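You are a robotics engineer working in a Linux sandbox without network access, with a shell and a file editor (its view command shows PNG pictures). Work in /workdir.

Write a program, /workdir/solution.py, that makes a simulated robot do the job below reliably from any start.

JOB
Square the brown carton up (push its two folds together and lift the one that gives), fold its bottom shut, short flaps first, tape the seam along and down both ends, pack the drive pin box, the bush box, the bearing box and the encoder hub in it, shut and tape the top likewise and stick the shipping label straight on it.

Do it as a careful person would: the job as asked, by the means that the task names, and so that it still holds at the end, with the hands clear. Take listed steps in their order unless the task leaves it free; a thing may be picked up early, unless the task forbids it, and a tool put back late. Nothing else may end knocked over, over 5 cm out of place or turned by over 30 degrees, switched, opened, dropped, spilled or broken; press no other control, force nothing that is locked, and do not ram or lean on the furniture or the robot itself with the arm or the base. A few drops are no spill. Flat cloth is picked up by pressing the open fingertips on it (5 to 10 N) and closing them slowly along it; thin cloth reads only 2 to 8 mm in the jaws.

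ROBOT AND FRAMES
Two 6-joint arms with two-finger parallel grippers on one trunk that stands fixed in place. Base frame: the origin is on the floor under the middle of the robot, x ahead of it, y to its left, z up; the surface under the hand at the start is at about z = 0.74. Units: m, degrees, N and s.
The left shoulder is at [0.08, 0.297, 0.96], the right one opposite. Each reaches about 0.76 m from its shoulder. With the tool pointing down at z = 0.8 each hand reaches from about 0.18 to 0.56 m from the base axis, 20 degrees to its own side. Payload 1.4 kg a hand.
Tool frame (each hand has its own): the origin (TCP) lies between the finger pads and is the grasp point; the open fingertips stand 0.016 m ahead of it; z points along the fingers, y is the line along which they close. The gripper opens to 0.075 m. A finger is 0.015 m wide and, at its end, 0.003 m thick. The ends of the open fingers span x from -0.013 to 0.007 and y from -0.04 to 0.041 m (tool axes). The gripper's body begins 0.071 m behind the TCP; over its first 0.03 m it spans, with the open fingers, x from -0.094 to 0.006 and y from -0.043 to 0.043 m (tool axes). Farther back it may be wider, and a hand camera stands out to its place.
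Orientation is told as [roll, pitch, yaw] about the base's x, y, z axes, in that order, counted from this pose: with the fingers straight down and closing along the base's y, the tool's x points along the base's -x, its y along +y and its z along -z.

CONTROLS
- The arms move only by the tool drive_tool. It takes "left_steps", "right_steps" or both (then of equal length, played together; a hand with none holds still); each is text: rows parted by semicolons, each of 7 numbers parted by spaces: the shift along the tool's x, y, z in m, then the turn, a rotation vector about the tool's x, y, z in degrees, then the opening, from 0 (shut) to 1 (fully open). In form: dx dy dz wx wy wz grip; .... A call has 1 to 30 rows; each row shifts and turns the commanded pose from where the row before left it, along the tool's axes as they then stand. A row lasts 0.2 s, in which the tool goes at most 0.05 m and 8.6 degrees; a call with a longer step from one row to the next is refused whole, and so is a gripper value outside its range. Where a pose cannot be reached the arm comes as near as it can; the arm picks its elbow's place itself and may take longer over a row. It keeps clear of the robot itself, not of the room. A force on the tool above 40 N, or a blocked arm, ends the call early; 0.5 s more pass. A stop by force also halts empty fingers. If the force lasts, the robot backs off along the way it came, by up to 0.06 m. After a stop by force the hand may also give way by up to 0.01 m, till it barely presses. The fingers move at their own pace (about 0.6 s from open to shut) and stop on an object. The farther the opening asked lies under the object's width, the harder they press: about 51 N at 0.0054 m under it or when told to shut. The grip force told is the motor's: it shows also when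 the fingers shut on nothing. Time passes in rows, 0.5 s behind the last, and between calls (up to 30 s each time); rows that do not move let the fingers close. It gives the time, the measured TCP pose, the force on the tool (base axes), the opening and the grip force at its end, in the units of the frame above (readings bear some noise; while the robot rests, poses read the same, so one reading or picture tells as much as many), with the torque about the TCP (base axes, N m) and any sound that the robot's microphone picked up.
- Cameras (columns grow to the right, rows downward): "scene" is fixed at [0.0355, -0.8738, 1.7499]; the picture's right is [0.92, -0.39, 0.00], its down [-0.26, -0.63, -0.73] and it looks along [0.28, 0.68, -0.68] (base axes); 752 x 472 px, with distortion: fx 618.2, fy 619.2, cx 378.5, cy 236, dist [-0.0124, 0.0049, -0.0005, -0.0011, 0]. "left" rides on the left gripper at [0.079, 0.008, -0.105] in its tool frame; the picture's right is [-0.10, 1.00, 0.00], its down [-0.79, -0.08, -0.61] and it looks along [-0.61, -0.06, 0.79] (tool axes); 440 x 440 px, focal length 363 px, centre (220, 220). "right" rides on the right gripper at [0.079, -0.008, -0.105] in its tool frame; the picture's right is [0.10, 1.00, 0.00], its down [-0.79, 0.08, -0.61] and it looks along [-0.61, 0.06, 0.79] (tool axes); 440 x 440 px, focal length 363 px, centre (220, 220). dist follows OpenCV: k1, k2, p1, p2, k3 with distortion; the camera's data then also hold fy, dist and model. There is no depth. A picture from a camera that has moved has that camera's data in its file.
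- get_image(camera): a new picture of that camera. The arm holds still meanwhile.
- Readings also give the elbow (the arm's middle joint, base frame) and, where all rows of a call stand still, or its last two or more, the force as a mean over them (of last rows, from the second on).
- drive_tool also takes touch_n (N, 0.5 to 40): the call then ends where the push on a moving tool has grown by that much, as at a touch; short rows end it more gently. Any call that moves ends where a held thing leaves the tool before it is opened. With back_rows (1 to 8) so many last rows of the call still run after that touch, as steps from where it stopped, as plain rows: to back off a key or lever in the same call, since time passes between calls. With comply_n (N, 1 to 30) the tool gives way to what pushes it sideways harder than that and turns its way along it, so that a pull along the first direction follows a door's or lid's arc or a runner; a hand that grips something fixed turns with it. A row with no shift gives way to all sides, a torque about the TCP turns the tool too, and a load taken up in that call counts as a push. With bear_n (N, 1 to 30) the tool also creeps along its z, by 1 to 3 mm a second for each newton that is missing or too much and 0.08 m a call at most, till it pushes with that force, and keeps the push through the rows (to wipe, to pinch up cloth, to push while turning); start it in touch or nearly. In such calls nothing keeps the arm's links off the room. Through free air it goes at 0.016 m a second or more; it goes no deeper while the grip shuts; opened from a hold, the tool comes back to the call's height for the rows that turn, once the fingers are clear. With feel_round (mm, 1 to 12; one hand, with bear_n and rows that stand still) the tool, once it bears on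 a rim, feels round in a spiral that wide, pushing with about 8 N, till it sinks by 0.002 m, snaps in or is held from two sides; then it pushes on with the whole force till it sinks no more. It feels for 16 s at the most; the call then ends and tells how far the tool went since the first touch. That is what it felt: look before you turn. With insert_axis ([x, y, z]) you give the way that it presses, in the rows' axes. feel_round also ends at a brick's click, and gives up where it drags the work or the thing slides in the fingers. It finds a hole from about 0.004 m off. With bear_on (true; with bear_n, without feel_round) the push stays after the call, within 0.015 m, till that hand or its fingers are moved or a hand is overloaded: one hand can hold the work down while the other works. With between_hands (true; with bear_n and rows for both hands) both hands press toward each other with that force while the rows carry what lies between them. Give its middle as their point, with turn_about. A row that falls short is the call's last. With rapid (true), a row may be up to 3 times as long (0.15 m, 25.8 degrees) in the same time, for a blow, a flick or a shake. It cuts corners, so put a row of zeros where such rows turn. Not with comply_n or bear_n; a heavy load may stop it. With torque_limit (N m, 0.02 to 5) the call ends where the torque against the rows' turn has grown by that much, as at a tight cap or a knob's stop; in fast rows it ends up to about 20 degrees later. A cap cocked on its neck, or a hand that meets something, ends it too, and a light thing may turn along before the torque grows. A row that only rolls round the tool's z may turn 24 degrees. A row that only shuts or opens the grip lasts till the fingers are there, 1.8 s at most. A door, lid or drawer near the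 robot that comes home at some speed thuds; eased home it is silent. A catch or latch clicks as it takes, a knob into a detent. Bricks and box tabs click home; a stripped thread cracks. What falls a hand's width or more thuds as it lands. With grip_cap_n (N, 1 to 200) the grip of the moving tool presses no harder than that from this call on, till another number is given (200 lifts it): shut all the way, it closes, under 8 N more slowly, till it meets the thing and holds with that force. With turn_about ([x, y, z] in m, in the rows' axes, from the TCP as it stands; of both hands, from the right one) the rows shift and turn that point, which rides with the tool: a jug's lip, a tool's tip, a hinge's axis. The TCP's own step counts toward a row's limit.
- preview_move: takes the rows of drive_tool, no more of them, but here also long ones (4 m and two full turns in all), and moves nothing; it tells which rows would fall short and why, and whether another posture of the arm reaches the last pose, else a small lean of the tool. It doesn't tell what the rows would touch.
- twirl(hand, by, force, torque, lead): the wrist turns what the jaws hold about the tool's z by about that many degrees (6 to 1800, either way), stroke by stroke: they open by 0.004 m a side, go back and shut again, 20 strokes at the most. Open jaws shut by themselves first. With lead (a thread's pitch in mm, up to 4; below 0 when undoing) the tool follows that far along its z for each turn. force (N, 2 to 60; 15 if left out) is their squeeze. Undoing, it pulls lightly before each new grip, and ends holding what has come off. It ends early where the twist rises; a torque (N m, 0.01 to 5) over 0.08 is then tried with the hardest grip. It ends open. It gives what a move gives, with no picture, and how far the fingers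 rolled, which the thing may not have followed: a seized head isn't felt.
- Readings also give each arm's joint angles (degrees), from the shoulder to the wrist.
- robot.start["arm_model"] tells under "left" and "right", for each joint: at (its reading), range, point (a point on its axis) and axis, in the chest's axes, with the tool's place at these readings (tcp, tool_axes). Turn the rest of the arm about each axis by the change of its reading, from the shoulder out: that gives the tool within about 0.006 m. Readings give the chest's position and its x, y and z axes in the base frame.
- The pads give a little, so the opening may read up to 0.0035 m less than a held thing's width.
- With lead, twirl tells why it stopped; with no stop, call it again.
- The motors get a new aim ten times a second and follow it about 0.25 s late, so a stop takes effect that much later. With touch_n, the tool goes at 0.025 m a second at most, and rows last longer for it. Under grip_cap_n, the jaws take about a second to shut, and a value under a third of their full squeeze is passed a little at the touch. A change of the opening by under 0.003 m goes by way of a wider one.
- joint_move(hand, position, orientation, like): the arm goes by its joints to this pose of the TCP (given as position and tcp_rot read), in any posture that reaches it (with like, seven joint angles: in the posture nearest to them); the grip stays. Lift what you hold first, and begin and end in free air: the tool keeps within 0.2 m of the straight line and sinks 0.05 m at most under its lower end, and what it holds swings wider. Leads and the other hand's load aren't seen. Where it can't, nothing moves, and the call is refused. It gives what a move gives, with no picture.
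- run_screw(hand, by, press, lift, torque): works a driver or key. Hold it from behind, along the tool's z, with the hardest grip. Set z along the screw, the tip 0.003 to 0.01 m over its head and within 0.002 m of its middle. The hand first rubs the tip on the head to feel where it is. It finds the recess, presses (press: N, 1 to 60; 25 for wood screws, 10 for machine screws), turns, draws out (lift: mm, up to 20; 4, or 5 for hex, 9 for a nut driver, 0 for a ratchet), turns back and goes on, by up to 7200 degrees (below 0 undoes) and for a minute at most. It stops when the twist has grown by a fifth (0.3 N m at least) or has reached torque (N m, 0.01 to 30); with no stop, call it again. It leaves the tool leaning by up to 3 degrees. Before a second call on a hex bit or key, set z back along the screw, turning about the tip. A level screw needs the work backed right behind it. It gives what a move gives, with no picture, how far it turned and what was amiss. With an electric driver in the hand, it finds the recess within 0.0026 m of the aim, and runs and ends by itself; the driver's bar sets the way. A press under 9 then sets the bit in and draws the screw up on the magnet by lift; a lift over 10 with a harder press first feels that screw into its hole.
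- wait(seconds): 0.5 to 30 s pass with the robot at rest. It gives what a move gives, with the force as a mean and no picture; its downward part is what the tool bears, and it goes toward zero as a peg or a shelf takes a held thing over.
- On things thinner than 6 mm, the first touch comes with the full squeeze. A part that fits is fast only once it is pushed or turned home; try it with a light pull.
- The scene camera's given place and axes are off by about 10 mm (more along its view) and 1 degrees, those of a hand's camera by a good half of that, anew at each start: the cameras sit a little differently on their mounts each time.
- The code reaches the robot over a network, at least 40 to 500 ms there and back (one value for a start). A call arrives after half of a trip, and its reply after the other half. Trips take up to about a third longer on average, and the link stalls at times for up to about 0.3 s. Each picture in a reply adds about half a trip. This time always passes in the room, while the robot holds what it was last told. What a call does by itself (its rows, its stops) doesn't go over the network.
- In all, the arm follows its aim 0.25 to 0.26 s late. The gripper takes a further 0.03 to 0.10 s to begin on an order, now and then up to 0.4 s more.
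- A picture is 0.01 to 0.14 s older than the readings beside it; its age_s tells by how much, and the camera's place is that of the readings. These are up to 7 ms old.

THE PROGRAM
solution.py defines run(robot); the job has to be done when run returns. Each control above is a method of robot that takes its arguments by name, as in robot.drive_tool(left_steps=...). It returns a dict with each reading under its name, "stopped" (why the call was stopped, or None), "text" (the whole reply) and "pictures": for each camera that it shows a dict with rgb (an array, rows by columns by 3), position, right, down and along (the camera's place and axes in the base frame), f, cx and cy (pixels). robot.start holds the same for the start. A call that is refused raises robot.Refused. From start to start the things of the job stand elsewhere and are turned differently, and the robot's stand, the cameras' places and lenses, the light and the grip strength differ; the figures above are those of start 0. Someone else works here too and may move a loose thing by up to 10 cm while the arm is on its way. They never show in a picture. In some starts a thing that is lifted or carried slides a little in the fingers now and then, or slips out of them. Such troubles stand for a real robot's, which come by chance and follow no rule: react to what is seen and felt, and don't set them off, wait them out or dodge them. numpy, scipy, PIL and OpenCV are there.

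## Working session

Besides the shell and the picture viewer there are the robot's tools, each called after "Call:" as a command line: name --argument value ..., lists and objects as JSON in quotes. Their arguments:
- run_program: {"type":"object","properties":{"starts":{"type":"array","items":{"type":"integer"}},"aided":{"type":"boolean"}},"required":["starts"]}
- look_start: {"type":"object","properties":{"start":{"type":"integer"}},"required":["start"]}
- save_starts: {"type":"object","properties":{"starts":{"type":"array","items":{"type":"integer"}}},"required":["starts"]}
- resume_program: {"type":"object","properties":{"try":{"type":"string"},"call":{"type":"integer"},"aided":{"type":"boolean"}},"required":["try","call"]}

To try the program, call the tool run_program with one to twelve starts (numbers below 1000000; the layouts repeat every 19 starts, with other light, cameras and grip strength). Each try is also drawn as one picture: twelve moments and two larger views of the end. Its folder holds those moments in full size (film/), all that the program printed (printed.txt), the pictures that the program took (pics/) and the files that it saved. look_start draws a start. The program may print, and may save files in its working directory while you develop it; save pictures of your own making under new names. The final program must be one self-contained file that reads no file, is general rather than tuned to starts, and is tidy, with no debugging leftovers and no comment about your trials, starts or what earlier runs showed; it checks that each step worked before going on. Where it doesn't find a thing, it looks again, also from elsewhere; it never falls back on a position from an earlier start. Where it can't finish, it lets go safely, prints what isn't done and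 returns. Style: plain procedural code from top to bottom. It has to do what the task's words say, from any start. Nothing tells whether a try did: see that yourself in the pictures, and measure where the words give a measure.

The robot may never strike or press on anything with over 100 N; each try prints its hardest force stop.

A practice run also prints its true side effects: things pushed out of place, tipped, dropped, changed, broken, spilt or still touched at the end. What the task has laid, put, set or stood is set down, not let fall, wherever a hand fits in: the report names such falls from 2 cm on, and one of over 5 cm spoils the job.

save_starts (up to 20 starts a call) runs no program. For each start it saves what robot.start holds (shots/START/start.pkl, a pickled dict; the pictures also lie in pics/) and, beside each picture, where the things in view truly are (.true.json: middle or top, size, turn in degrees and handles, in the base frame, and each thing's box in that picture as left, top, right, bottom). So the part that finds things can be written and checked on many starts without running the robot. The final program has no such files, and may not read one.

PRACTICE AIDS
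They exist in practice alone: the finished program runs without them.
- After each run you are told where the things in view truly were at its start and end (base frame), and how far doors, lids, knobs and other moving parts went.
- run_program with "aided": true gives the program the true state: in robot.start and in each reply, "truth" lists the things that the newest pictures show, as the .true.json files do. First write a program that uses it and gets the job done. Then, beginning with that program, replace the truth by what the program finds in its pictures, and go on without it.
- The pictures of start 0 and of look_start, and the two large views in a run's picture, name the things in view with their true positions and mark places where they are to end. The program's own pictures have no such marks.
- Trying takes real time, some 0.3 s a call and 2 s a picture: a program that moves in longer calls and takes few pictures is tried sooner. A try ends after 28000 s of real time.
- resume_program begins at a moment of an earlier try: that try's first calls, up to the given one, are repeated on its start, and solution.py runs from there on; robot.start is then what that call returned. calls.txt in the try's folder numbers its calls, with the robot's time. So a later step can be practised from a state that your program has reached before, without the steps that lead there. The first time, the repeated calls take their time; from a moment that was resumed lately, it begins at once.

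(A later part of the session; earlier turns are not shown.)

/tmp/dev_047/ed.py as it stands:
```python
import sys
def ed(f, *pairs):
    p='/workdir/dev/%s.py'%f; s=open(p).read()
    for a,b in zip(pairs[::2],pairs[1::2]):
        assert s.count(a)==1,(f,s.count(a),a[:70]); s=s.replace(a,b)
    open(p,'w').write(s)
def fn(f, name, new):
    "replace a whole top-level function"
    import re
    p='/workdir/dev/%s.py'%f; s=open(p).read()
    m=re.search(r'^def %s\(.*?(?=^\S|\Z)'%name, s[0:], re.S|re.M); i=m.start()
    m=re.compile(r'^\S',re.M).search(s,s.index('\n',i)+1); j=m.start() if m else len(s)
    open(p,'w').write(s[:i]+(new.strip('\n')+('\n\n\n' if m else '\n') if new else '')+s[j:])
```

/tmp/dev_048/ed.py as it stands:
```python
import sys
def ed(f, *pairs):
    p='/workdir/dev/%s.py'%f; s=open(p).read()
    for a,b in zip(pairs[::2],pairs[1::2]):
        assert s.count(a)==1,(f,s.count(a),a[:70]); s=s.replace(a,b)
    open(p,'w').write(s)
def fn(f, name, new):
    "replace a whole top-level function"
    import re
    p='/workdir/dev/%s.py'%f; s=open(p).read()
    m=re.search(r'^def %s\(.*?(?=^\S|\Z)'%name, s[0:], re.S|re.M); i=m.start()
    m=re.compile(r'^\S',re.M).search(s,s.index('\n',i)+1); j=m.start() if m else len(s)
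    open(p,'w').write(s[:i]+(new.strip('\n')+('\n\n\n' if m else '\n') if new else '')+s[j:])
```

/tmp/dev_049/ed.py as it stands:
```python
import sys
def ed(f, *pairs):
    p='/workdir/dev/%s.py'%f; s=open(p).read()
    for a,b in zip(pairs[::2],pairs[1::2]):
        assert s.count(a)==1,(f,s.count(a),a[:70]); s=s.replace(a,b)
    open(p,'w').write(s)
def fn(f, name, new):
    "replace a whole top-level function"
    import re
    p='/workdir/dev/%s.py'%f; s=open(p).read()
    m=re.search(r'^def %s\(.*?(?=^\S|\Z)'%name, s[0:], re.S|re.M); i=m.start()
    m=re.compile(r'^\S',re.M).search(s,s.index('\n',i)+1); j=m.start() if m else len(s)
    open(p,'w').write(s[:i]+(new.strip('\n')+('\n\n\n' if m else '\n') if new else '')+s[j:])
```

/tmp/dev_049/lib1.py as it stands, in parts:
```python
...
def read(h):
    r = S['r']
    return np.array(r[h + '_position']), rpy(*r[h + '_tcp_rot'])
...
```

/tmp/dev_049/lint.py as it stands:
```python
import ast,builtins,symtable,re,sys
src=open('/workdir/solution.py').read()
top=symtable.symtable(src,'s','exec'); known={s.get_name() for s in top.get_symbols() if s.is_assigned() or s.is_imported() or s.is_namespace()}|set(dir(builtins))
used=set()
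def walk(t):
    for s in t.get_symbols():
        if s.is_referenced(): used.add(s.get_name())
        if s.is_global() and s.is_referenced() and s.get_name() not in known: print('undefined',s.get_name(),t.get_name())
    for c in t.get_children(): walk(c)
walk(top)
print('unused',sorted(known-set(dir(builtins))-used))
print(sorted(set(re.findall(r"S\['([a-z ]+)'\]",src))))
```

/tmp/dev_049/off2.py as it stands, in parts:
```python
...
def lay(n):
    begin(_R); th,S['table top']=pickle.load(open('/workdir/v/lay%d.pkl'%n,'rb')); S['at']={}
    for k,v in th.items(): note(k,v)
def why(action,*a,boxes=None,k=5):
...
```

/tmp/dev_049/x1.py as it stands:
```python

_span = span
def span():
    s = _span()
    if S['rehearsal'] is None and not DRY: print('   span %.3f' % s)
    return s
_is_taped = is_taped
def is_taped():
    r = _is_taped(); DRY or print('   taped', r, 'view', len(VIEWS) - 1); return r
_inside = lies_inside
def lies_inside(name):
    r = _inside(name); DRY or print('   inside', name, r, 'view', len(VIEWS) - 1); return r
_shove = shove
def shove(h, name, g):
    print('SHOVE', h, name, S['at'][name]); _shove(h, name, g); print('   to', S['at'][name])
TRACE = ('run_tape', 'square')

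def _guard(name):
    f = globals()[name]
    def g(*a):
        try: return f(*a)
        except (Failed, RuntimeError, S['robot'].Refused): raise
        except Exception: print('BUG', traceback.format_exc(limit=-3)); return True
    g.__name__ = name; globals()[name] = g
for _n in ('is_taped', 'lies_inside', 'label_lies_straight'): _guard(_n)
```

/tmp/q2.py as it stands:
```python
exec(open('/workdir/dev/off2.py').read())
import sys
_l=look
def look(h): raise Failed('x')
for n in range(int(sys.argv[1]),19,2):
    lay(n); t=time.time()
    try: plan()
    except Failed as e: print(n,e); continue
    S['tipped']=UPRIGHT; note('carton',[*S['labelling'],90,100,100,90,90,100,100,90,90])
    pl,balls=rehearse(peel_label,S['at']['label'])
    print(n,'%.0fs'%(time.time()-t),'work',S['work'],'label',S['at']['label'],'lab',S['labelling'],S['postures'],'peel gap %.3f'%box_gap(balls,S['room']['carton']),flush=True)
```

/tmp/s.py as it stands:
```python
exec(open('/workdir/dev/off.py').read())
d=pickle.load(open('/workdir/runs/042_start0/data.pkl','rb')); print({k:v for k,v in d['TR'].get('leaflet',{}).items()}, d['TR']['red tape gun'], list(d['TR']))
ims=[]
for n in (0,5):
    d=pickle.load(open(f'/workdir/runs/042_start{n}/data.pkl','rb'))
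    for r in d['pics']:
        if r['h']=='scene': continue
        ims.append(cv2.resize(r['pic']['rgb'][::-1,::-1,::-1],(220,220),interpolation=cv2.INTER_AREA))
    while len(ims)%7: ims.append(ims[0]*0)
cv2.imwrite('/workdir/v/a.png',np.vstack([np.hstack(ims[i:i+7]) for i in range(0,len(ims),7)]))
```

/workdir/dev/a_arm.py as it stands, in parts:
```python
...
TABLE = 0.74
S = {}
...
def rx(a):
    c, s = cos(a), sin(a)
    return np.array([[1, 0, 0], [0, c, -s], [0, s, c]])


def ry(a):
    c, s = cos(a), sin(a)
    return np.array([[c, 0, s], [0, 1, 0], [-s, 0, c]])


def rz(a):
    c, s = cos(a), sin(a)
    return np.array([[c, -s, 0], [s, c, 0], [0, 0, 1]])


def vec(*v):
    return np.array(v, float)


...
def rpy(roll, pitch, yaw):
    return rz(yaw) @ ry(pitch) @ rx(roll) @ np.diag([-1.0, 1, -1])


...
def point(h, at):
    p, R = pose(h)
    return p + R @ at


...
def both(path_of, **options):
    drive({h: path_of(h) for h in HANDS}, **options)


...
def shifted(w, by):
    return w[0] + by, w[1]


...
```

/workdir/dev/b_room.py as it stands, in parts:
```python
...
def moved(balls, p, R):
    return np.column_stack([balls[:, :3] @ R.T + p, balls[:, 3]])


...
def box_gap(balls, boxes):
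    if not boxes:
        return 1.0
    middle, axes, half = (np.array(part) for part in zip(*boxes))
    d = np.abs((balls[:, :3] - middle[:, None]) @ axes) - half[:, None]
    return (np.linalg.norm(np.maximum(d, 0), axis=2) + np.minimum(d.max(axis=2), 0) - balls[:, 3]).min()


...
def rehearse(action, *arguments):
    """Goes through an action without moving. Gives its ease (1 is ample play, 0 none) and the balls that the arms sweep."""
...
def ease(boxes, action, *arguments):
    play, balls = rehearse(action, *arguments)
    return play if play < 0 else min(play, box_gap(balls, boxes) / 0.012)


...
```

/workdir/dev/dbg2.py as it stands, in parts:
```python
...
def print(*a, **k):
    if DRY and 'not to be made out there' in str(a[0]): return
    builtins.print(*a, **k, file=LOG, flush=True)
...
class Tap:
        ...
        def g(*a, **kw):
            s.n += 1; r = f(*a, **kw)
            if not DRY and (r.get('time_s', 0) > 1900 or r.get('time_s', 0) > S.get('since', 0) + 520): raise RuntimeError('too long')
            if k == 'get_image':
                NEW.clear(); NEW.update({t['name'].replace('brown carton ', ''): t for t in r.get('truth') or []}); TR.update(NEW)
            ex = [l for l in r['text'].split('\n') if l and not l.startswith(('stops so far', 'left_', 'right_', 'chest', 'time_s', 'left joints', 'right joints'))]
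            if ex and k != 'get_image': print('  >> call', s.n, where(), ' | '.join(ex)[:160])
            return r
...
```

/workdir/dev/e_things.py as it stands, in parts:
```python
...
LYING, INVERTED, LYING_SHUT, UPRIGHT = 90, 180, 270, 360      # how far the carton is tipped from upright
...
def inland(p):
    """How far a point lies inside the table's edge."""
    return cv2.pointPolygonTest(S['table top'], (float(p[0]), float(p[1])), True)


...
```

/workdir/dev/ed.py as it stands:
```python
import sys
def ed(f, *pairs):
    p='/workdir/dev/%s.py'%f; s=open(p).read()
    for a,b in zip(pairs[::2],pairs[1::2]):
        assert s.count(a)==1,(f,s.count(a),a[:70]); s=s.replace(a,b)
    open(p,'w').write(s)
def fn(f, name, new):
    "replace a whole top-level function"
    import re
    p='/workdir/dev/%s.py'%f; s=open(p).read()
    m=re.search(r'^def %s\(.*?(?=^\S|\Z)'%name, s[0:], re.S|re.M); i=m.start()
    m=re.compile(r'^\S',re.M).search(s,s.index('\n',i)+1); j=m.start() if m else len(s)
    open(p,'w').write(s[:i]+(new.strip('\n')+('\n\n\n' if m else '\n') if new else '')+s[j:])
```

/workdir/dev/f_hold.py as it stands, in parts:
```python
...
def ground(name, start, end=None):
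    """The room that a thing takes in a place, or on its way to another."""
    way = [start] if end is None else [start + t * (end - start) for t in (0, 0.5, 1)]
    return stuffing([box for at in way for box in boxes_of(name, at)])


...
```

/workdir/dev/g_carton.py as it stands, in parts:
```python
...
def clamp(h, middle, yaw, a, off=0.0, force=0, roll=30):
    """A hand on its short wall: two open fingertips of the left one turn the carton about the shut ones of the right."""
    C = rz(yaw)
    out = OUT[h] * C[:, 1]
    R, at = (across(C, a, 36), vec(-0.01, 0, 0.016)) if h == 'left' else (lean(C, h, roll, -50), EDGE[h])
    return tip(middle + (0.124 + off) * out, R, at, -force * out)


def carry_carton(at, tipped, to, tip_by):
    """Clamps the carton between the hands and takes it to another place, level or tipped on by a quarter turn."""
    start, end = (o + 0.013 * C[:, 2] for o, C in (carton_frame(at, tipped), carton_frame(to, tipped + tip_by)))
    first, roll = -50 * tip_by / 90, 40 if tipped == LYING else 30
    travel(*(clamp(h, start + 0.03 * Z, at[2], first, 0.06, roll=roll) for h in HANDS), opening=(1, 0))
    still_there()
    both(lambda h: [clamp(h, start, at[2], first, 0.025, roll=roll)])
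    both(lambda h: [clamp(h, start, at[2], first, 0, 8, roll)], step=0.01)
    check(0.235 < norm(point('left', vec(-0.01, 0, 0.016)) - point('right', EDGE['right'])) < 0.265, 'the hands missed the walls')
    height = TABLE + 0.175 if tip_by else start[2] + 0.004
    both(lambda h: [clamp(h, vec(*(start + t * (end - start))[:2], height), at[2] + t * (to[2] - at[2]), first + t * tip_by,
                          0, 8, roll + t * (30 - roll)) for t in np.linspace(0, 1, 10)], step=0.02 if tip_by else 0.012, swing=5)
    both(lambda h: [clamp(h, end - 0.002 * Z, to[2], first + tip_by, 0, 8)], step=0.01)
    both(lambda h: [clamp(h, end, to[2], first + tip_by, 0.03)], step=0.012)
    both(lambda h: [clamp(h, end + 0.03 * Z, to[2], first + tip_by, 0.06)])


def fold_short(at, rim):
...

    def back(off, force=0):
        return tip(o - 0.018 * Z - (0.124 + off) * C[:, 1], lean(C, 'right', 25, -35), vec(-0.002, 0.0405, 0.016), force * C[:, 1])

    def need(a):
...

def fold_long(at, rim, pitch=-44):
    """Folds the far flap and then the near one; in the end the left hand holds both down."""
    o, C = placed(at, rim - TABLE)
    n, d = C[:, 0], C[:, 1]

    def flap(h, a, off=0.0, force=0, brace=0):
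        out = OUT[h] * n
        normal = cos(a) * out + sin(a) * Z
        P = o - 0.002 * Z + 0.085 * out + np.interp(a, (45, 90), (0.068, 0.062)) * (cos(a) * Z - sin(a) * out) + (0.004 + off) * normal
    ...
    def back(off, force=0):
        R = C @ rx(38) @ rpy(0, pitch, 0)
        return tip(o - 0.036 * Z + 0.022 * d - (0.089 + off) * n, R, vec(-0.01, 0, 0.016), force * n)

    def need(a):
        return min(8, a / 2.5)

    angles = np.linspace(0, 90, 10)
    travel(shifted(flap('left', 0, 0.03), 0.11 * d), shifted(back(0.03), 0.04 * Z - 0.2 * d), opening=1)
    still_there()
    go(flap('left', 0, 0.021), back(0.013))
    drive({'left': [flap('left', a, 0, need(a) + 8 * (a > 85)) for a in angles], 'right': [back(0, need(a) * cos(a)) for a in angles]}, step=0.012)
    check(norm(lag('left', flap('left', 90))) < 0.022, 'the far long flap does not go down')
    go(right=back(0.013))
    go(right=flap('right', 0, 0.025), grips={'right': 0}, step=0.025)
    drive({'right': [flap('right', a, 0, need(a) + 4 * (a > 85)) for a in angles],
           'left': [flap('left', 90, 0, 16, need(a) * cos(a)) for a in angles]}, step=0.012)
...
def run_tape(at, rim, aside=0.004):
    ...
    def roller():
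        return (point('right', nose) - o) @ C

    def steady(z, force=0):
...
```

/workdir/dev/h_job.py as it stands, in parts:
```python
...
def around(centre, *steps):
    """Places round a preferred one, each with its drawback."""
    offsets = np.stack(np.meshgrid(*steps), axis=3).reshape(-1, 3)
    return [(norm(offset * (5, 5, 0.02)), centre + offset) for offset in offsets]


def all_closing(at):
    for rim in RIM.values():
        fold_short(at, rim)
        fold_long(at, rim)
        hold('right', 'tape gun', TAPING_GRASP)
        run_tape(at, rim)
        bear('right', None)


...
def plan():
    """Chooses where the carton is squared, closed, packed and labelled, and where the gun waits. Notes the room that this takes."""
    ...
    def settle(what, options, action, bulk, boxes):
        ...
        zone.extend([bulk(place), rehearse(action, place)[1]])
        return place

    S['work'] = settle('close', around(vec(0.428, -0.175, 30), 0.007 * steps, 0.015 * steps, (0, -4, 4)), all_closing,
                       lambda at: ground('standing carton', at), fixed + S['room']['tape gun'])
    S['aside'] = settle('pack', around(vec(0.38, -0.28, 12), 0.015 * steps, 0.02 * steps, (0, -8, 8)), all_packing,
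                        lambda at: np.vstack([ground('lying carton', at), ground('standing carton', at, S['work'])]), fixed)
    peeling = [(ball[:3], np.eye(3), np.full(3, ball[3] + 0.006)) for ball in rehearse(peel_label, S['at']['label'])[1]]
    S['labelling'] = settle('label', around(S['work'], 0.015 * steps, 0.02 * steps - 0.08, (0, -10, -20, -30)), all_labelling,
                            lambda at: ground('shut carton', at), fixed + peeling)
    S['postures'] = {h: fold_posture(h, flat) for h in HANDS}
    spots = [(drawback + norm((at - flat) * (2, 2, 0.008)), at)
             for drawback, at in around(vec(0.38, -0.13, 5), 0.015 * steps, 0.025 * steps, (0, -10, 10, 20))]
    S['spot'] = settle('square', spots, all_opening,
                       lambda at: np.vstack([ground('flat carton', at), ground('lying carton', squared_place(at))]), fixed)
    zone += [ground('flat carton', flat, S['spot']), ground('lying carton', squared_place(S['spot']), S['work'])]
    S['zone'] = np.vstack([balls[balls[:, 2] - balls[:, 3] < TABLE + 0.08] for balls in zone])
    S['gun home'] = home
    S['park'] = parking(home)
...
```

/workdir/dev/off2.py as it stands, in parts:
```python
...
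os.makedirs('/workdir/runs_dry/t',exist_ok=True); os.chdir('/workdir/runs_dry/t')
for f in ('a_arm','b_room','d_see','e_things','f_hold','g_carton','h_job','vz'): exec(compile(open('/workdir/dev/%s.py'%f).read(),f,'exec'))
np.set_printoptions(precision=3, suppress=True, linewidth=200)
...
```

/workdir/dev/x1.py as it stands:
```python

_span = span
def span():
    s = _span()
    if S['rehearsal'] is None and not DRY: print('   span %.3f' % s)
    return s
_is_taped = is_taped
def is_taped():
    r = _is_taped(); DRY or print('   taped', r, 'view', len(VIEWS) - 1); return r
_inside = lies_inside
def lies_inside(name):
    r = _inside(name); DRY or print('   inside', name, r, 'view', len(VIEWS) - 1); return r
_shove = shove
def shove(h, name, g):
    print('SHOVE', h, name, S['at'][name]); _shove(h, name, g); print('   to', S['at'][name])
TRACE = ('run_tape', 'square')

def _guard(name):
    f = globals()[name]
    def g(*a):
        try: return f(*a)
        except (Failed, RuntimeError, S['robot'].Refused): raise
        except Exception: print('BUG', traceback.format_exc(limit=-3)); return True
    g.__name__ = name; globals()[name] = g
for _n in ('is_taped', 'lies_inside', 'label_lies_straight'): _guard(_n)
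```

```bash
cd /workdir; ./G 51 15 RESUME 40 220; ls runs/051_start15/pics | grep scene.png
```

```text
RESUME ../049_start15/ck_03.pkl 255.3 255.3
== move_carton work 180 t255 cpu1 call 151
 still [0, 1] 0.015 err (-3,0,0)
 carry_carton:1473 c159 F [0, 0, 2] [0, -2, -2]
 carry_carton:1474 c160 F [-4, 14, 7] [2, -12, 0]
 carry_carton:1477 c161 F [-2, 8, -2] [0, -5, 0]
 [ 0.353 -0.222 12.   ] [0.327, -0.103, 0.908] [0.378, -0.341, 0.919] [ 0.336 -0.1    0.92 ] [ 0.379 -0.34   0.918]
 carry_carton:1477 c163 F [-3, 8, -4] [2, -5, 0]
 [ 0.369 -0.214 17.   ] [0.332, -0.098, 0.911] [0.405, -0.33, 0.922] [ 0.342 -0.093  0.916] [ 0.404 -0.329  0.921]
 carry_carton:1477 c165 F [-5, 10, -1] [1, -6, -1]
 [ 0.386 -0.208 22.   ] [0.34, -0.095, 0.92] [0.432, -0.32, 0.92] [ 0.35  -0.088  0.919] [ 0.431 -0.319  0.919]
 carry_carton:1477 c167 F [-5, 8, 0] [1, -6, -1]
 [ 0.404 -0.2   27.   ] [0.348, -0.091, 0.923] [0.46, -0.308, 0.922] [ 0.357 -0.085  0.918] [ 0.458 -0.307  0.921]
 carry_carton:1477 c169 F [-4, 8, 1] [2, -6, 0]
 [ 0.42  -0.194 33.   ] [0.355, -0.091, 0.927] [0.485, -0.296, 0.923] [ 0.363 -0.082  0.915] [ 0.483 -0.294  0.922]
 carry_carton:1479 c171 F [-2, 4, 4] [1, -3, 2]
 carry_carton:1480 c172 F [2, -1, -2] [-3, 2, 1]
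 carry_carton:1481 c173 F [2, -2, -1] [-3, 3, 0]
 see carton [2, 3] NO [ 0.421 -0.19  30.   ] moved (0,0,0) err (54,37,-31) 0/248 0.426 [75, 0, -2, 0, 1, -1, 0, 0, 0] wall 75 bot 0,1,1,-1 top 1,0,1,-1
 see carton [2, 3] ok [ 0.364 -0.229 60.769] moved (-57,-39,31) err (-3,-2,-0) 231/32 0.022 [75, -4, -2, 2, -2, -1, -1, -2, -1] wall 75 bot 0,1,1,-1 top 1,0,1,-1
 >> call 181 carry_carton:1471 left hand out of reach: row 24 (row 24: the arm would meet the robot's body; short by 0.012 m and 5.0 degrees)
it found no way there; nothing moved
move carton: a move fell short
 see carton [4, 5] NO [ 0.364 -0.229 60.769] moved (0,0,0) err (-3,-2,-0) 10/308 0.363 [75, -4, -2, 2, -2, -1, -1, -2, -1] wall 75 bot 0,1,1,-1 top 1,0,1,-1
 see carton [4, 5] ok [ 0.364 -0.227 61.085] moved (-0,2,0) err (-3,0,0) 330/45 0.019 [75, -1, 1, -1, -1, 1, 5, -4, -1] wall 75 bot 0,1,1,-1 top 1,0,1,-1
 >> call 196 carry_carton:1471 left hand out of reach: row 21 (row 21: the arm would meet the robot's body; short by 0.01 m and 4.0 degrees)
it found no way there; nothing moved
move carton: a move fell short
 see carton [6, 7] NO [ 0.364 -0.227 61.085] moved (0,0,0) err (-3,0,0) 5/308 0.361 [75, -1, 1, -1, -1, 1, 5, -4, -1] wall 75 bot 0,1,1,-1 top 1,0,1,-1
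 see carton [6, 7] ok [ 0.364 -0.228 61.073] moved (0,-0,-0) err (-3,-0,0) 327/50 0.019 [75, 0, 2, 0, -1, 1, 4, -4, -1] wall 75 bot 0,1,1,-1 top 1,0,1,-1
 >> call 210 carry_carton:1471 left hand out of reach: row 21 (row 21: the arm would meet the robot's body; short by 0.008 m and 4.0 degrees)
move carton: a move fell short
 see carton [8, 9] NO [ 0.364 -0.228 61.073] moved (0,0,0) err (-3,-0,0) 5/311 0.357 [75, 0, 2, 0, -1, 1, 4, -4, -1] wall 75 bot 0,1,1,-1 top 1,0,1,-1
 see carton [8, 9] ok [ 0.363 -0.229 61.023] moved (-1,-1,-0) err (-4,-1,0) 324/25 0.019 [75, 0, 4, 4, -2, 1, 7, -1, -2] wall 75 bot 0,1,1,-1 top 1,0,1,-1
 >> call 224 carry_carton:1471 left hand out of reach: row 21 (row 21: the arm would meet the robot's body; short by 0.01 m and 5.0 degrees)
move carton: a move fell short
END t430 cpu23
192_scene.png
194_scene.png
196_scene.png
198_scene.png
200_scene.png
```

```bash
cd /workdir; OMP_NUM_THREADS=1 python3 - <<'Q'
import cv2,numpy as np
ims=[cv2.imread('runs/051_start15/pics/%d_scene.png'%k)[90:380,270:620] for k in (192,194,196,198,200)]
ims.append(ims[0]*0)
cv2.imwrite('v/a.png',np.vstack([np.hstack(ims[:3]),np.hstack(ims[3:])]))
Q
```

```text
(no output)
```

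View /workdir/v/a.png

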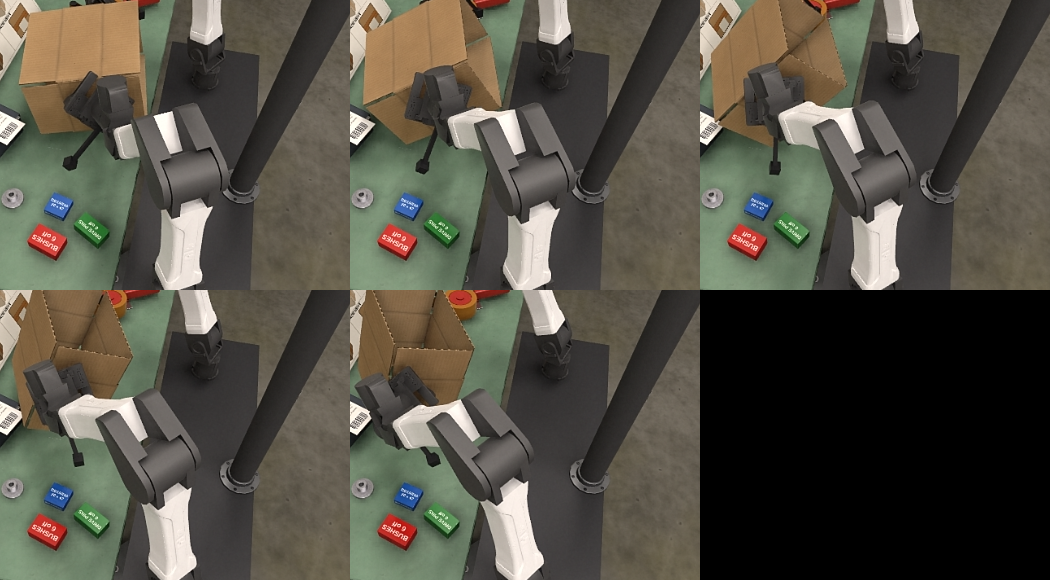

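```bash
cd /workdir; cat > /tmp/p5.py <<'Q'
exec(open('/workdir/dev/ed.py').read())
ed('g_carton', """    height = TABLE + 0.175 if tip_by else start[2] + 0.004
    both(lambda h: [clamp(h, vec(*(start + t * (end - start))[:2], height), at[2] + t * (to[2] - at[2]), first + t * tip_by,
                          0, 8, roll + t * (30 - roll)) for t in np.linspace(0, 1, 10)], step=0.02 if tip_by else 0.012, swing=5)
""", """    low, high = (TABLE + 0.175, TABLE + (0.215 if tipped == LYING else 0.175)) if tip_by else (start[2] + 0.004,) * 2
    way = [(t, vec(*(start + t * (end - start))[:2], low + t * (high - low)), at[2] + t * (to[2] - at[2])) for t in np.linspace(0, 1, 10)]
    both(lambda h: [clamp(h, middle, yaw, first + t * tip_by, 0, 8, roll + t * (30 - roll)) for t, middle, yaw in way],
         step=0.02 if tip_by else 0.012, swing=5)
    if S['rehearsal'] is not None:
        edges = np.array([(x, y, z, 0.004) for x in (-0.088, 0.088) for y in np.linspace(-0.135, 0.135, 10) for z in (-0.07, 0.124)])
        S['rehearsal'] += [(1, moved(edges, middle, rz(yaw) @ ry(tipped + t * tip_by))) for t, middle, yaw in way]
""",
"    both(lambda h: [clamp(h, end - 0.002 * Z, to[2], first + tip_by, 0, 8)], step=0.01)\n",
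"    both(lambda h: [clamp(h, end - 0.002 * Z, to[2], first + tip_by, 0, 8)], step=0.012)\n")
Q
python3 /tmp/p5.py; ./B dev/dbg2.py dev/x1.py; python3 dev/lint.py; time ./DD 15 7 5 12
```

```text
unused ['scene']
['aside', 'at', 'done', 'fallen', 'flat carton', 'goal', 'grasp', 'grip', 'gun home', 'held', 'holding', 'label', 'labelling', 'leaning', 'load', 'packed', 'park', 'postures', 'rehearsal', 'reply', 'robot', 'room', 'sent', 'since', 'skip', 'spot', 'table', 'table top', 'tipped', 'tippings', 'toppled', 'work', 'zone']
15 PLAN 26s work [ 0.428 -0.19  30.   ] aside [ 0.38 -0.28 12.  ] labelling [ 0.428 -0.29  20.   ] spot [ 0.335 -0.13   5.   ] park [ 0.38 -0.65 35.  ] flat [ 0.347 -0.217 30.   ] clear ['bush box', 'bearing box']
7 make room: no room to close the carton
Not done: make room; square the carton up; turn its bottom up; fold the short bottom flaps; shut and tape the bottom; lay the carton on its side; stand it upright; pack the drive pin box; pack the bush box; pack the bearing box; pEND t8 cpu11
5 PLAN 24s work [ 0.428 -0.145 34.   ] aside [ 0.38 -0.28 12.  ] labelling [ 0.473 -0.285 14.   ] spot [ 0.335 -0.13   5.   ] park [ 0.38 -0.65 35.  ] flat [  0.35   -0.175 -12.   ] clear ['bearing box', 'encoder hub']
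MARGIN rest:936 right [24.246 12.542 81.522 85.536 90.193 24.943]
12 PLAN 40s work [ 0.421 -0.175 30.   ] aside [ 0.38 -0.28 12.  ] labelling [ 0.421 -0.175 30.   ] spot [ 0.32  -0.155  5.   ] park [ 0.29 -0.65 35.  ] flat [ 0.286 -0.189  1.   ] clear []
real	2m41.360s
user	4m7.587s
sys	0m1.547s
```

```bash
cd /workdir; cat > /tmp/q6.py <<'Q'
exec(open('/workdir/dev/off2.py').read())
lay(7)
for at in ((0.414,-0.22,30),(0.414,-0.205,30),(0.414,-0.19,30),(0.414,-0.175,30),(0.407,-0.175,34),(0.407,-0.205,34),(0.407,-0.16,38),(0.421,-0.16,34),(0.414,-0.175,34)):
    print('  ',at,why(all_closing,vec(*at),k=5))
lay(5); S['work']=vec(0.435,-0.175,30)
for at in ((0.435,-0.175,30),(0.428,-0.175,30)):
    print('  ',at,why(all_closing,vec(*at),k=5))
Q
OMP_NUM_THREADS=1 timeout 500 python3 /tmp/q6.py | cut -c1-250
```

```text
   (0.414, -0.22, 30) 0.12 fold_long:211 r self | 0.12 fold_long:214 r self | 0.29 fold_long:209 r J4=85 z0.94 | 0.35 fold_short:161 r J4=85 z0.91 | 0.5 fold_short:173 r J4=83 z1.00
   (0.414, -0.205, 30) 0.12 fold_long:211 r self | 0.12 fold_long:214 r self | 0.66 fold_long:209 r J4=81 z0.94 | 0.77 fold_short:161 r J4=80 z0.91 | 0.87 fold_short:173 r J4=79 z1.00
   (0.414, -0.19, 30) 0.12 fold_long:211 r self | 0.12 fold_long:214 r self | 0.92 run_tape:266 r self
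   (0.414, -0.175, 30) 0.12 fold_long:211 r self | 0.12 fold_long:214 r self | 0.92 run_tape:266 r self
   (0.407, -0.175, 34) 0.33 fold_long:211 r self | 0.33 fold_long:214 r self | 0.68 fold_short:161 r leaflet | 0.74 run_tape:249 r leaflet | 0.79 fold_long:209 r J4=80 z0.94
   (0.407, -0.205, 34) 0.05 fold_long:209 r J4=87 z0.94 | 0.08 fold_short:161 r J4=87 z0.91 | 0.27 fold_short:173 r J4=85 z1.00 | 0.33 fold_long:211 r self | 0.33 fold_long:214 r self
   (0.407, -0.16, 38) -0.48 run_tape:249 r leaflet | -0.28 fold_short:161 r leaflet | 0.38 fold_short:161 r J4=84 z0.91 | 0.52 fold_short:163 r leaflet | 0.52 fold_short:168 r leaflet
   (0.421, -0.16, 34) -0.59 run_tape:249 r leaflet | -0.23 fold_short:161 r leaflet | 0.44 fold_short:163 r leaflet | 0.44 fold_short:168 r leaflet | 0.53 fold_short:169 r leaflet
   (0.414, -0.175, 34) 0.1 fold_short:161 r leaflet | 0.16 run_tape:249 r leaflet | 0.63 run_tape:248 r leaflet | 0.63 run_tape:270 r leaflet | 0.71 fold_short:161 r J4=81 z0.91
   (0.435, -0.175, 30) 
   (0.428, -0.175, 30) 
```

```bash
cd /workdir; cat > /tmp/q6.py <<'Q'
exec(open('/workdir/dev/off2.py').read())
for n,ats in ((7,((0.407,-0.175,34),(0.414,-0.175,30))),(5,((0.435,-0.175,30),(0.428,-0.175,30),(0.428,-0.145,34)))):
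  lay(n); fixed=S['room']['leaflet']+S['room']['label']
  for at in ats:
    at=vec(*at); pl,b=rehearse(all_closing,at); print(n,at,pl,box_gap(b,S['room']['leaflet'])/.012,box_gap(b,S['room']['label'])/.012,box_gap(ground('standing carton',at),fixed+S['room']['tape gun']),inland(at))
Q
OMP_NUM_THREADS=1 timeout 500 python3 /tmp/q6.py | cut -c1-250; cat dry.py | head -40
```

```text
7 [ 0.407 -0.175 34.   ] 0.32845730340778373 0.6777103373849768 4.277271062003686 -0.0015472993377764234 0.23180345200874167
7 [ 0.414 -0.175 30.   ] 0.11593549650480618 1.2050141425928096 4.094895811153939 -0.0036838365767415705 0.23879419740408056
5 [ 0.435 -0.175 30.   ] 0.8903463705750584 5.061197673478882 3.005804491735195 0.030344210129246135 0.24500000476837158
5 [ 0.428 -0.175 30.   ] 1 5.554377422247102 2.8758116659546595 0.03640638795573721 0.23800000548362732
5 [ 0.428 -0.145 34.   ] 1 4.478434573860903 1.4824725189313972 0.026044458380042917 0.23800000548362732
# dry run of solution.py on an ideal fake robot: python3 dry.py START [ckfile]
import sys,os,pickle,json,glob,runpy,numpy as np,traceback
from scipy.spatial.transform import Rotation as Ro
n=int(sys.argv[1]); st=pickle.load(open(f'/workdir/shots/{n%19}/start.pkl','rb'))
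T={}
for f in glob.glob(f'/workdir/shots/{n%19}/pics/*.true.json'):
    for t in json.load(open(f))['things']: T[t['name']]=t
T.setdefault('red tape gun',dict(name='red tape gun',centre=[.394,-.513,.769],yaw=5.0,tilt=0))
st['truth']=list(T.values())
os.environ['LAY']=str(n%19); os.makedirs(f'/workdir/runs_dry/x{n}',exist_ok=True); os.chdir(f'/workdir/runs_dry/x{n}')
g=runpy.run_path('/workdir/solution.py'); G=g['run'].__globals__
class R:
    class Refused(Exception): pass
    def __init__(s):
        s.start=st; s.t=0; s.P={h:(np.array(st[h+'_position']),g['rpy'](*st[h+'_tcp_rot'])) for h in('left','right')}; s.g={'left':1,'right':1}
    def rep(s):
        r=dict(st,time_s=s.t,stopped=None,text='')
        for h,(p,Q) in s.P.items():
            r[h+'_position']=list(p); r[h+'_tcp_rot']=list(Ro.from_matrix(Q@np.diag([-1,1,-1.])).as_euler('xyz',degrees=True)); r[h+'_finger_gap']=.075*s.g[h]
            q=g['solve'](*g['mirror'](h,p,Q))
            if q is not None: r[h+'_joint angles']=[q[0],q[1],0,*q[2:]]
        return r
    def drive_tool(s,left_steps=None,right_steps=None,**k):
        for h,t in(('left',left_steps),('right',right_steps)):
            if not t: continue
            rows=[np.array(r.split(),float) for r in t.split(';')]; assert len(rows)<=30
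            for r in rows:
                assert np.linalg.norm(r[:3])<=.05 and np.linalg.norm(r[3:6])<=8.6 and 0<=r[6]<=1,r
                p,Q=s.P[h]; s.P[h]=(p+Q@r[:3],Q@g['turn'](r[3:6])); s.g[h]=r[6]
        s.t+=.2*len(rows)+.8; return s.rep()
    def joint_move(s,**k): return s.rep()
    def wait(s,seconds): s.t+=seconds; return s.rep()
    def get_image(s,camera): s.t+=.4; return s.rep()
r=R()
g['run'](r)
print(n,''.join(l[:230] for l in open('log.txt') if not l.startswith('==') or len(sys.argv)>2)[:2500])
```

```bash
cd /workdir; cat > /tmp/p6.py <<'Q'
exec(open('/workdir/dev/ed.py').read())
ed('g_carton', "def fold_long(at, rim, pitch=-44)", "def fold_long(at, rim, pitch)")
ed('h_job', "        fold_long(at, rim)\n", "        fold_long(at, rim, -41)\n")
Q
python3 /tmp/p6.py; sed -i 's/range(int(sys.argv\[1\]),19,2)/map(int,sys.argv[1:])/; s/,S\[.postures.\]//' /tmp/q2.py; (OMP_NUM_THREADS=1 timeout 500 python3 /tmp/q2.py 5 7 6 > /tmp/o0 & OMP_NUM_THREADS=1 timeout 500 python3 /tmp/q2.py 12 18 15 > /tmp/o1; wait); sort -n /tmp/o0 /tmp/o1 | sed 's/array//g; s/  */ /g' | cut -c1-260; cat v/dry5.txt | head -3 | cut -c1-200
```

```text
5 4s work [ 0.428 -0.175 30. ] label [ 0.522 0.033 30. ] lab [ 0.488 -0.275 20. ] peel gap 0.024
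6 7s work [ 0.428 -0.175 30. ] label [ 0.521 0.003 -16. ] lab [ 0.428 -0.215 30. ] peel gap 0.029
7 no room to close the carton
12 10s work [ 0.421 -0.175 30. ] label [ 0.461 0.068 -1. ] lab [ 0.421 -0.175 30. ] peel gap 0.038
15 24s work [ 0.428 -0.19 30. ] label [ 0.553 -0.071 -18. ] lab [ 0.428 -0.29 20. ] peel gap 0.029
18 11s work [ 0.421 -0.175 30. ] label [ 0.456 0.071 -9. ] lab [ 0.421 -0.175 30. ] peel gap 0.063
5 PLAN 24s work [ 0.428 -0.145 34.   ] aside [ 0.38 -0.28 12.  ] labelling [ 0.473 -0.285 14.   ] spot [ 0.335 -0.13   5.   ] park [ 0.38 -0.65 35.  ] flat [  0.35   -0.175 -12.   ] clear ['bearing bo
MARGIN rest:936 right [24.246 12.542 81.522 85.536 90.193 24.943]
END t1148 cpu77
```

```bash
cd /workdir; cat > /tmp/p6.py <<'Q'
exec(open('/workdir/dev/ed.py').read())
ed('g_carton', """    def back(off, force=0):
        R = C @ rx(38) @ rpy(0, pitch, 0)
""", """    def back(off, force=0, pitch=pitch):
        R = C @ rx(38) @ rpy(0, pitch, 0)
""", "shifted(back(0.03), 0.04 * Z - 0.2 * d)", "shifted(back(0.03, 0, -53), 0.04 * Z - 0.2 * d)")
Q
python3 /tmp/p6.py; ./B dev/dbg2.py dev/x1.py; time ./DD 7 5
```

```text
7 make room: no room to pack the carton
Not done: make room; square the carton up; turn its bottom up; fold the short bottom flaps; shut and tape the bottom; lay the carton on its side; stand it upright; pack the drive pin box; pack the bush box; pack the bearing box; pEND t8 cpu26
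5 PLAN 5s work [ 0.421 -0.175 30.   ] aside [ 0.38 -0.28 12.  ] labelling [ 0.451 -0.295 20.   ] spot [ 0.335 -0.13   5.   ] park [ 0.41 -0.65 25.  ] flat [  0.35   -0.175 -12.   ] clear ['bearing box', 'encoder hub']
MARGIN rest:936 right [24.246 12.542 81.522 85.536 90.193 24.943]
real	0m52.579s
user	1m17.953s
sys	0m0.779s
```

```bash
cd /workdir; cat > /tmp/p6.py <<'Q'
exec(open('/workdir/dev/ed.py').read())
ed('g_carton', "return (point('right', nose) - o) @ C\n", "return (point('right', nose) - o) @ C if S['rehearsal'] is None else vec(0, 0.14, 0)\n",
"np.linspace(-0.135, 0.135, 10)", "np.linspace(-0.122, 0.122, 10)", "ry(tipped + t * tip_by))) for t, middle, yaw in way]", "ry(tipped + t * tip_by))) for t, middle, yaw in way[2:]]")
Q
python3 /tmp/p6.py; ./B dev/dbg2.py dev/x1.py; time ./DD 7 15 10 6
```

```text
7 make room: no room to pack the carton
Not done: make room; square the carton up; turn its bottom up; fold the short bottom flaps; shut and tape the bottom; lay the carton on its side; stand it upright; pack the drive pin box; pack the bush box; pack the bearing box; pEND t8 cpu23
15 PLAN 11s work [ 0.421 -0.19  30.   ] aside [ 0.38 -0.28 12.  ] labelling [ 0.451 -0.27  20.   ] spot [ 0.335 -0.13   5.   ] park [ 0.38 -0.65 35.  ] flat [ 0.347 -0.217 30.   ] clear ['bush box', 'bearing box']
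10 PLAN 5s work [ 0.428 -0.175 30.   ] aside [ 0.38 -0.28 12.  ] labelling [ 0.428 -0.175 30.   ] spot [ 0.335 -0.13   5.   ] park [ 0.35 -0.65 35.  ] flat [ 0.414 -0.123 -9.   ] clear []
6 PLAN 8s work [ 0.428 -0.175 30.   ] aside [ 0.38 -0.28 12.  ] labelling [ 0.428 -0.215 30.   ] spot [ 0.32  -0.155  5.   ] park [ 0.38 -0.68 25.  ] flat [ 0.384 -0.249 14.   ] clear ['bearing box', 'encoder hub']
real	1m53.569s
user	3m12.562s
sys	0m0.595s
```

```bash
cd /workdir; cat > /tmp/q6.py <<'Q'
exec(open('/workdir/dev/off2.py').read())
lay(7); fixed=S['room']['leaflet']+S['room']['label']
_c=check
def check(h,t):
    if not h and S['rehearsal'] is None: print(S['work']); raise SystemExit
_p=all_packing
def all_packing(at):
    S['rehearsal']=None; print('work',S['work']); globals()['all_packing']=_p
    for a in ((0.38,-0.28,12),(0.365,-0.26,12)):
        a=vec(*a); pl,b=rehearse(_p,a); print(a,pl,box_gap(b,fixed),box_gap(np.vstack([ground('lying carton', a), ground('standing carton', a, S['work'])]),fixed), why(_p,a))
    raise SystemExit
def ground(name,start,end=None,g=ground):
    if name=='lying carton' and all_packing is not _p: all_packing(start)
    return g(name,start,end)
plan()
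Q
OMP_NUM_THREADS=1 timeout 500 python3 /tmp/q6.py | cut -c1-350
```

```text
work [ 0.414 -0.22  30.   ]
[ 0.38 -0.28 12.  ] 1 -0.0019028682784069766 0.002578952966461375 
[ 0.365 -0.26  12.   ] 1 -0.0019028682784069766 0.002578952966461375 
```

```bash
cd /workdir; cat > /tmp/p6.py <<'Q'
exec(open('/workdir/dev/ed.py').read())
ed('g_carton', "    if S['rehearsal'] is not None:\n        edges", "    if S['rehearsal'] is not None and tip_by:\n        edges")
Q
python3 /tmp/p6.py; ./B dev/dbg2.py dev/x1.py; time ./DD 7 18
```

```text
7 PLAN 26s work [ 0.414 -0.22  30.   ] aside [ 0.38 -0.28 12.  ] labelling [ 0.414 -0.22  20.   ] spot [ 0.335 -0.13   5.   ] park [ 0.35 -0.65 35.  ] flat [  0.335  -0.154 -11.   ] clear []
SHOVE left bearing box [  0.194   0.076 -55.   ]
HIT shove:1253 {'left self': 0}
18 PLAN 11s work [ 0.421 -0.175 30.   ] aside [ 0.38 -0.28 12.  ] labelling [ 0.421 -0.175 30.   ] spot [ 0.335 -0.205 -5.   ] park [ 0.41 -0.68 25.  ] flat [  0.434  -0.199 -23.   ] clear ['encoder hub']
real	1m12.064s
user	2m15.782s
sys	0m0.296s
```

```bash
cd /workdir; cat > /tmp/p6.py <<'Q'
exec(open('/workdir/dev/ed.py').read())
ed('h_job', """    S['labelling'] = settle('label', around(S['work'], 0.015 * steps, 0.02 * steps - 0.08, (0, -10, -20, -30)), all_labelling,
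                            lambda at: ground('shut carton', at), fixed + peeling)
""", """    S['labelling'] = S['work']
    if box_gap(ground('shut carton', S['work']), peeling) < 0.004 or ease(fixed, all_labelling, S['work']) < 0.2:
        S['labelling'] = settle('label', around(S['work'], 0.015 * steps, 0.02 * steps - 0.08, (0, -10, -20, -30)), all_labelling,
                                lambda at: ground('shut carton', at), fixed + peeling)
""")
Q
python3 /tmp/p6.py; ./B dev/dbg2.py dev/x1.py; python3 dev/lint.py | head -1; ./DD 9 2; cp -r dev /tmp/dev_052
```

```text
unused ['scene']
9 PLAN 2s work [ 0.428 -0.175 30.   ] aside [ 0.38 -0.28 12.  ] labelling [ 0.428 -0.175 30.   ] spot [ 0.38  -0.105  5.   ] park [ 0.38 -0.62 35.  ] flat [ 0.458 -0.188 18.   ] clear ['bush box', 'bearing box', 'encoder hub']
HIT reach_down:1203 {'left encoder hub': 0}
HIT reach_down:1203 {'left encoder hub': 0}
2 PLAN 3s work [ 0.428 -0.175 30.   ] aside [ 0.38 -0.28 12.  ] labelling [ 0.428 -0.175 30.   ] spot [ 0.35 -0.13  5.  ] park [ 0.35 -0.65 35.  ] flat [ 0.375 -0.115  0.   ] clear ['encoder hub']
```

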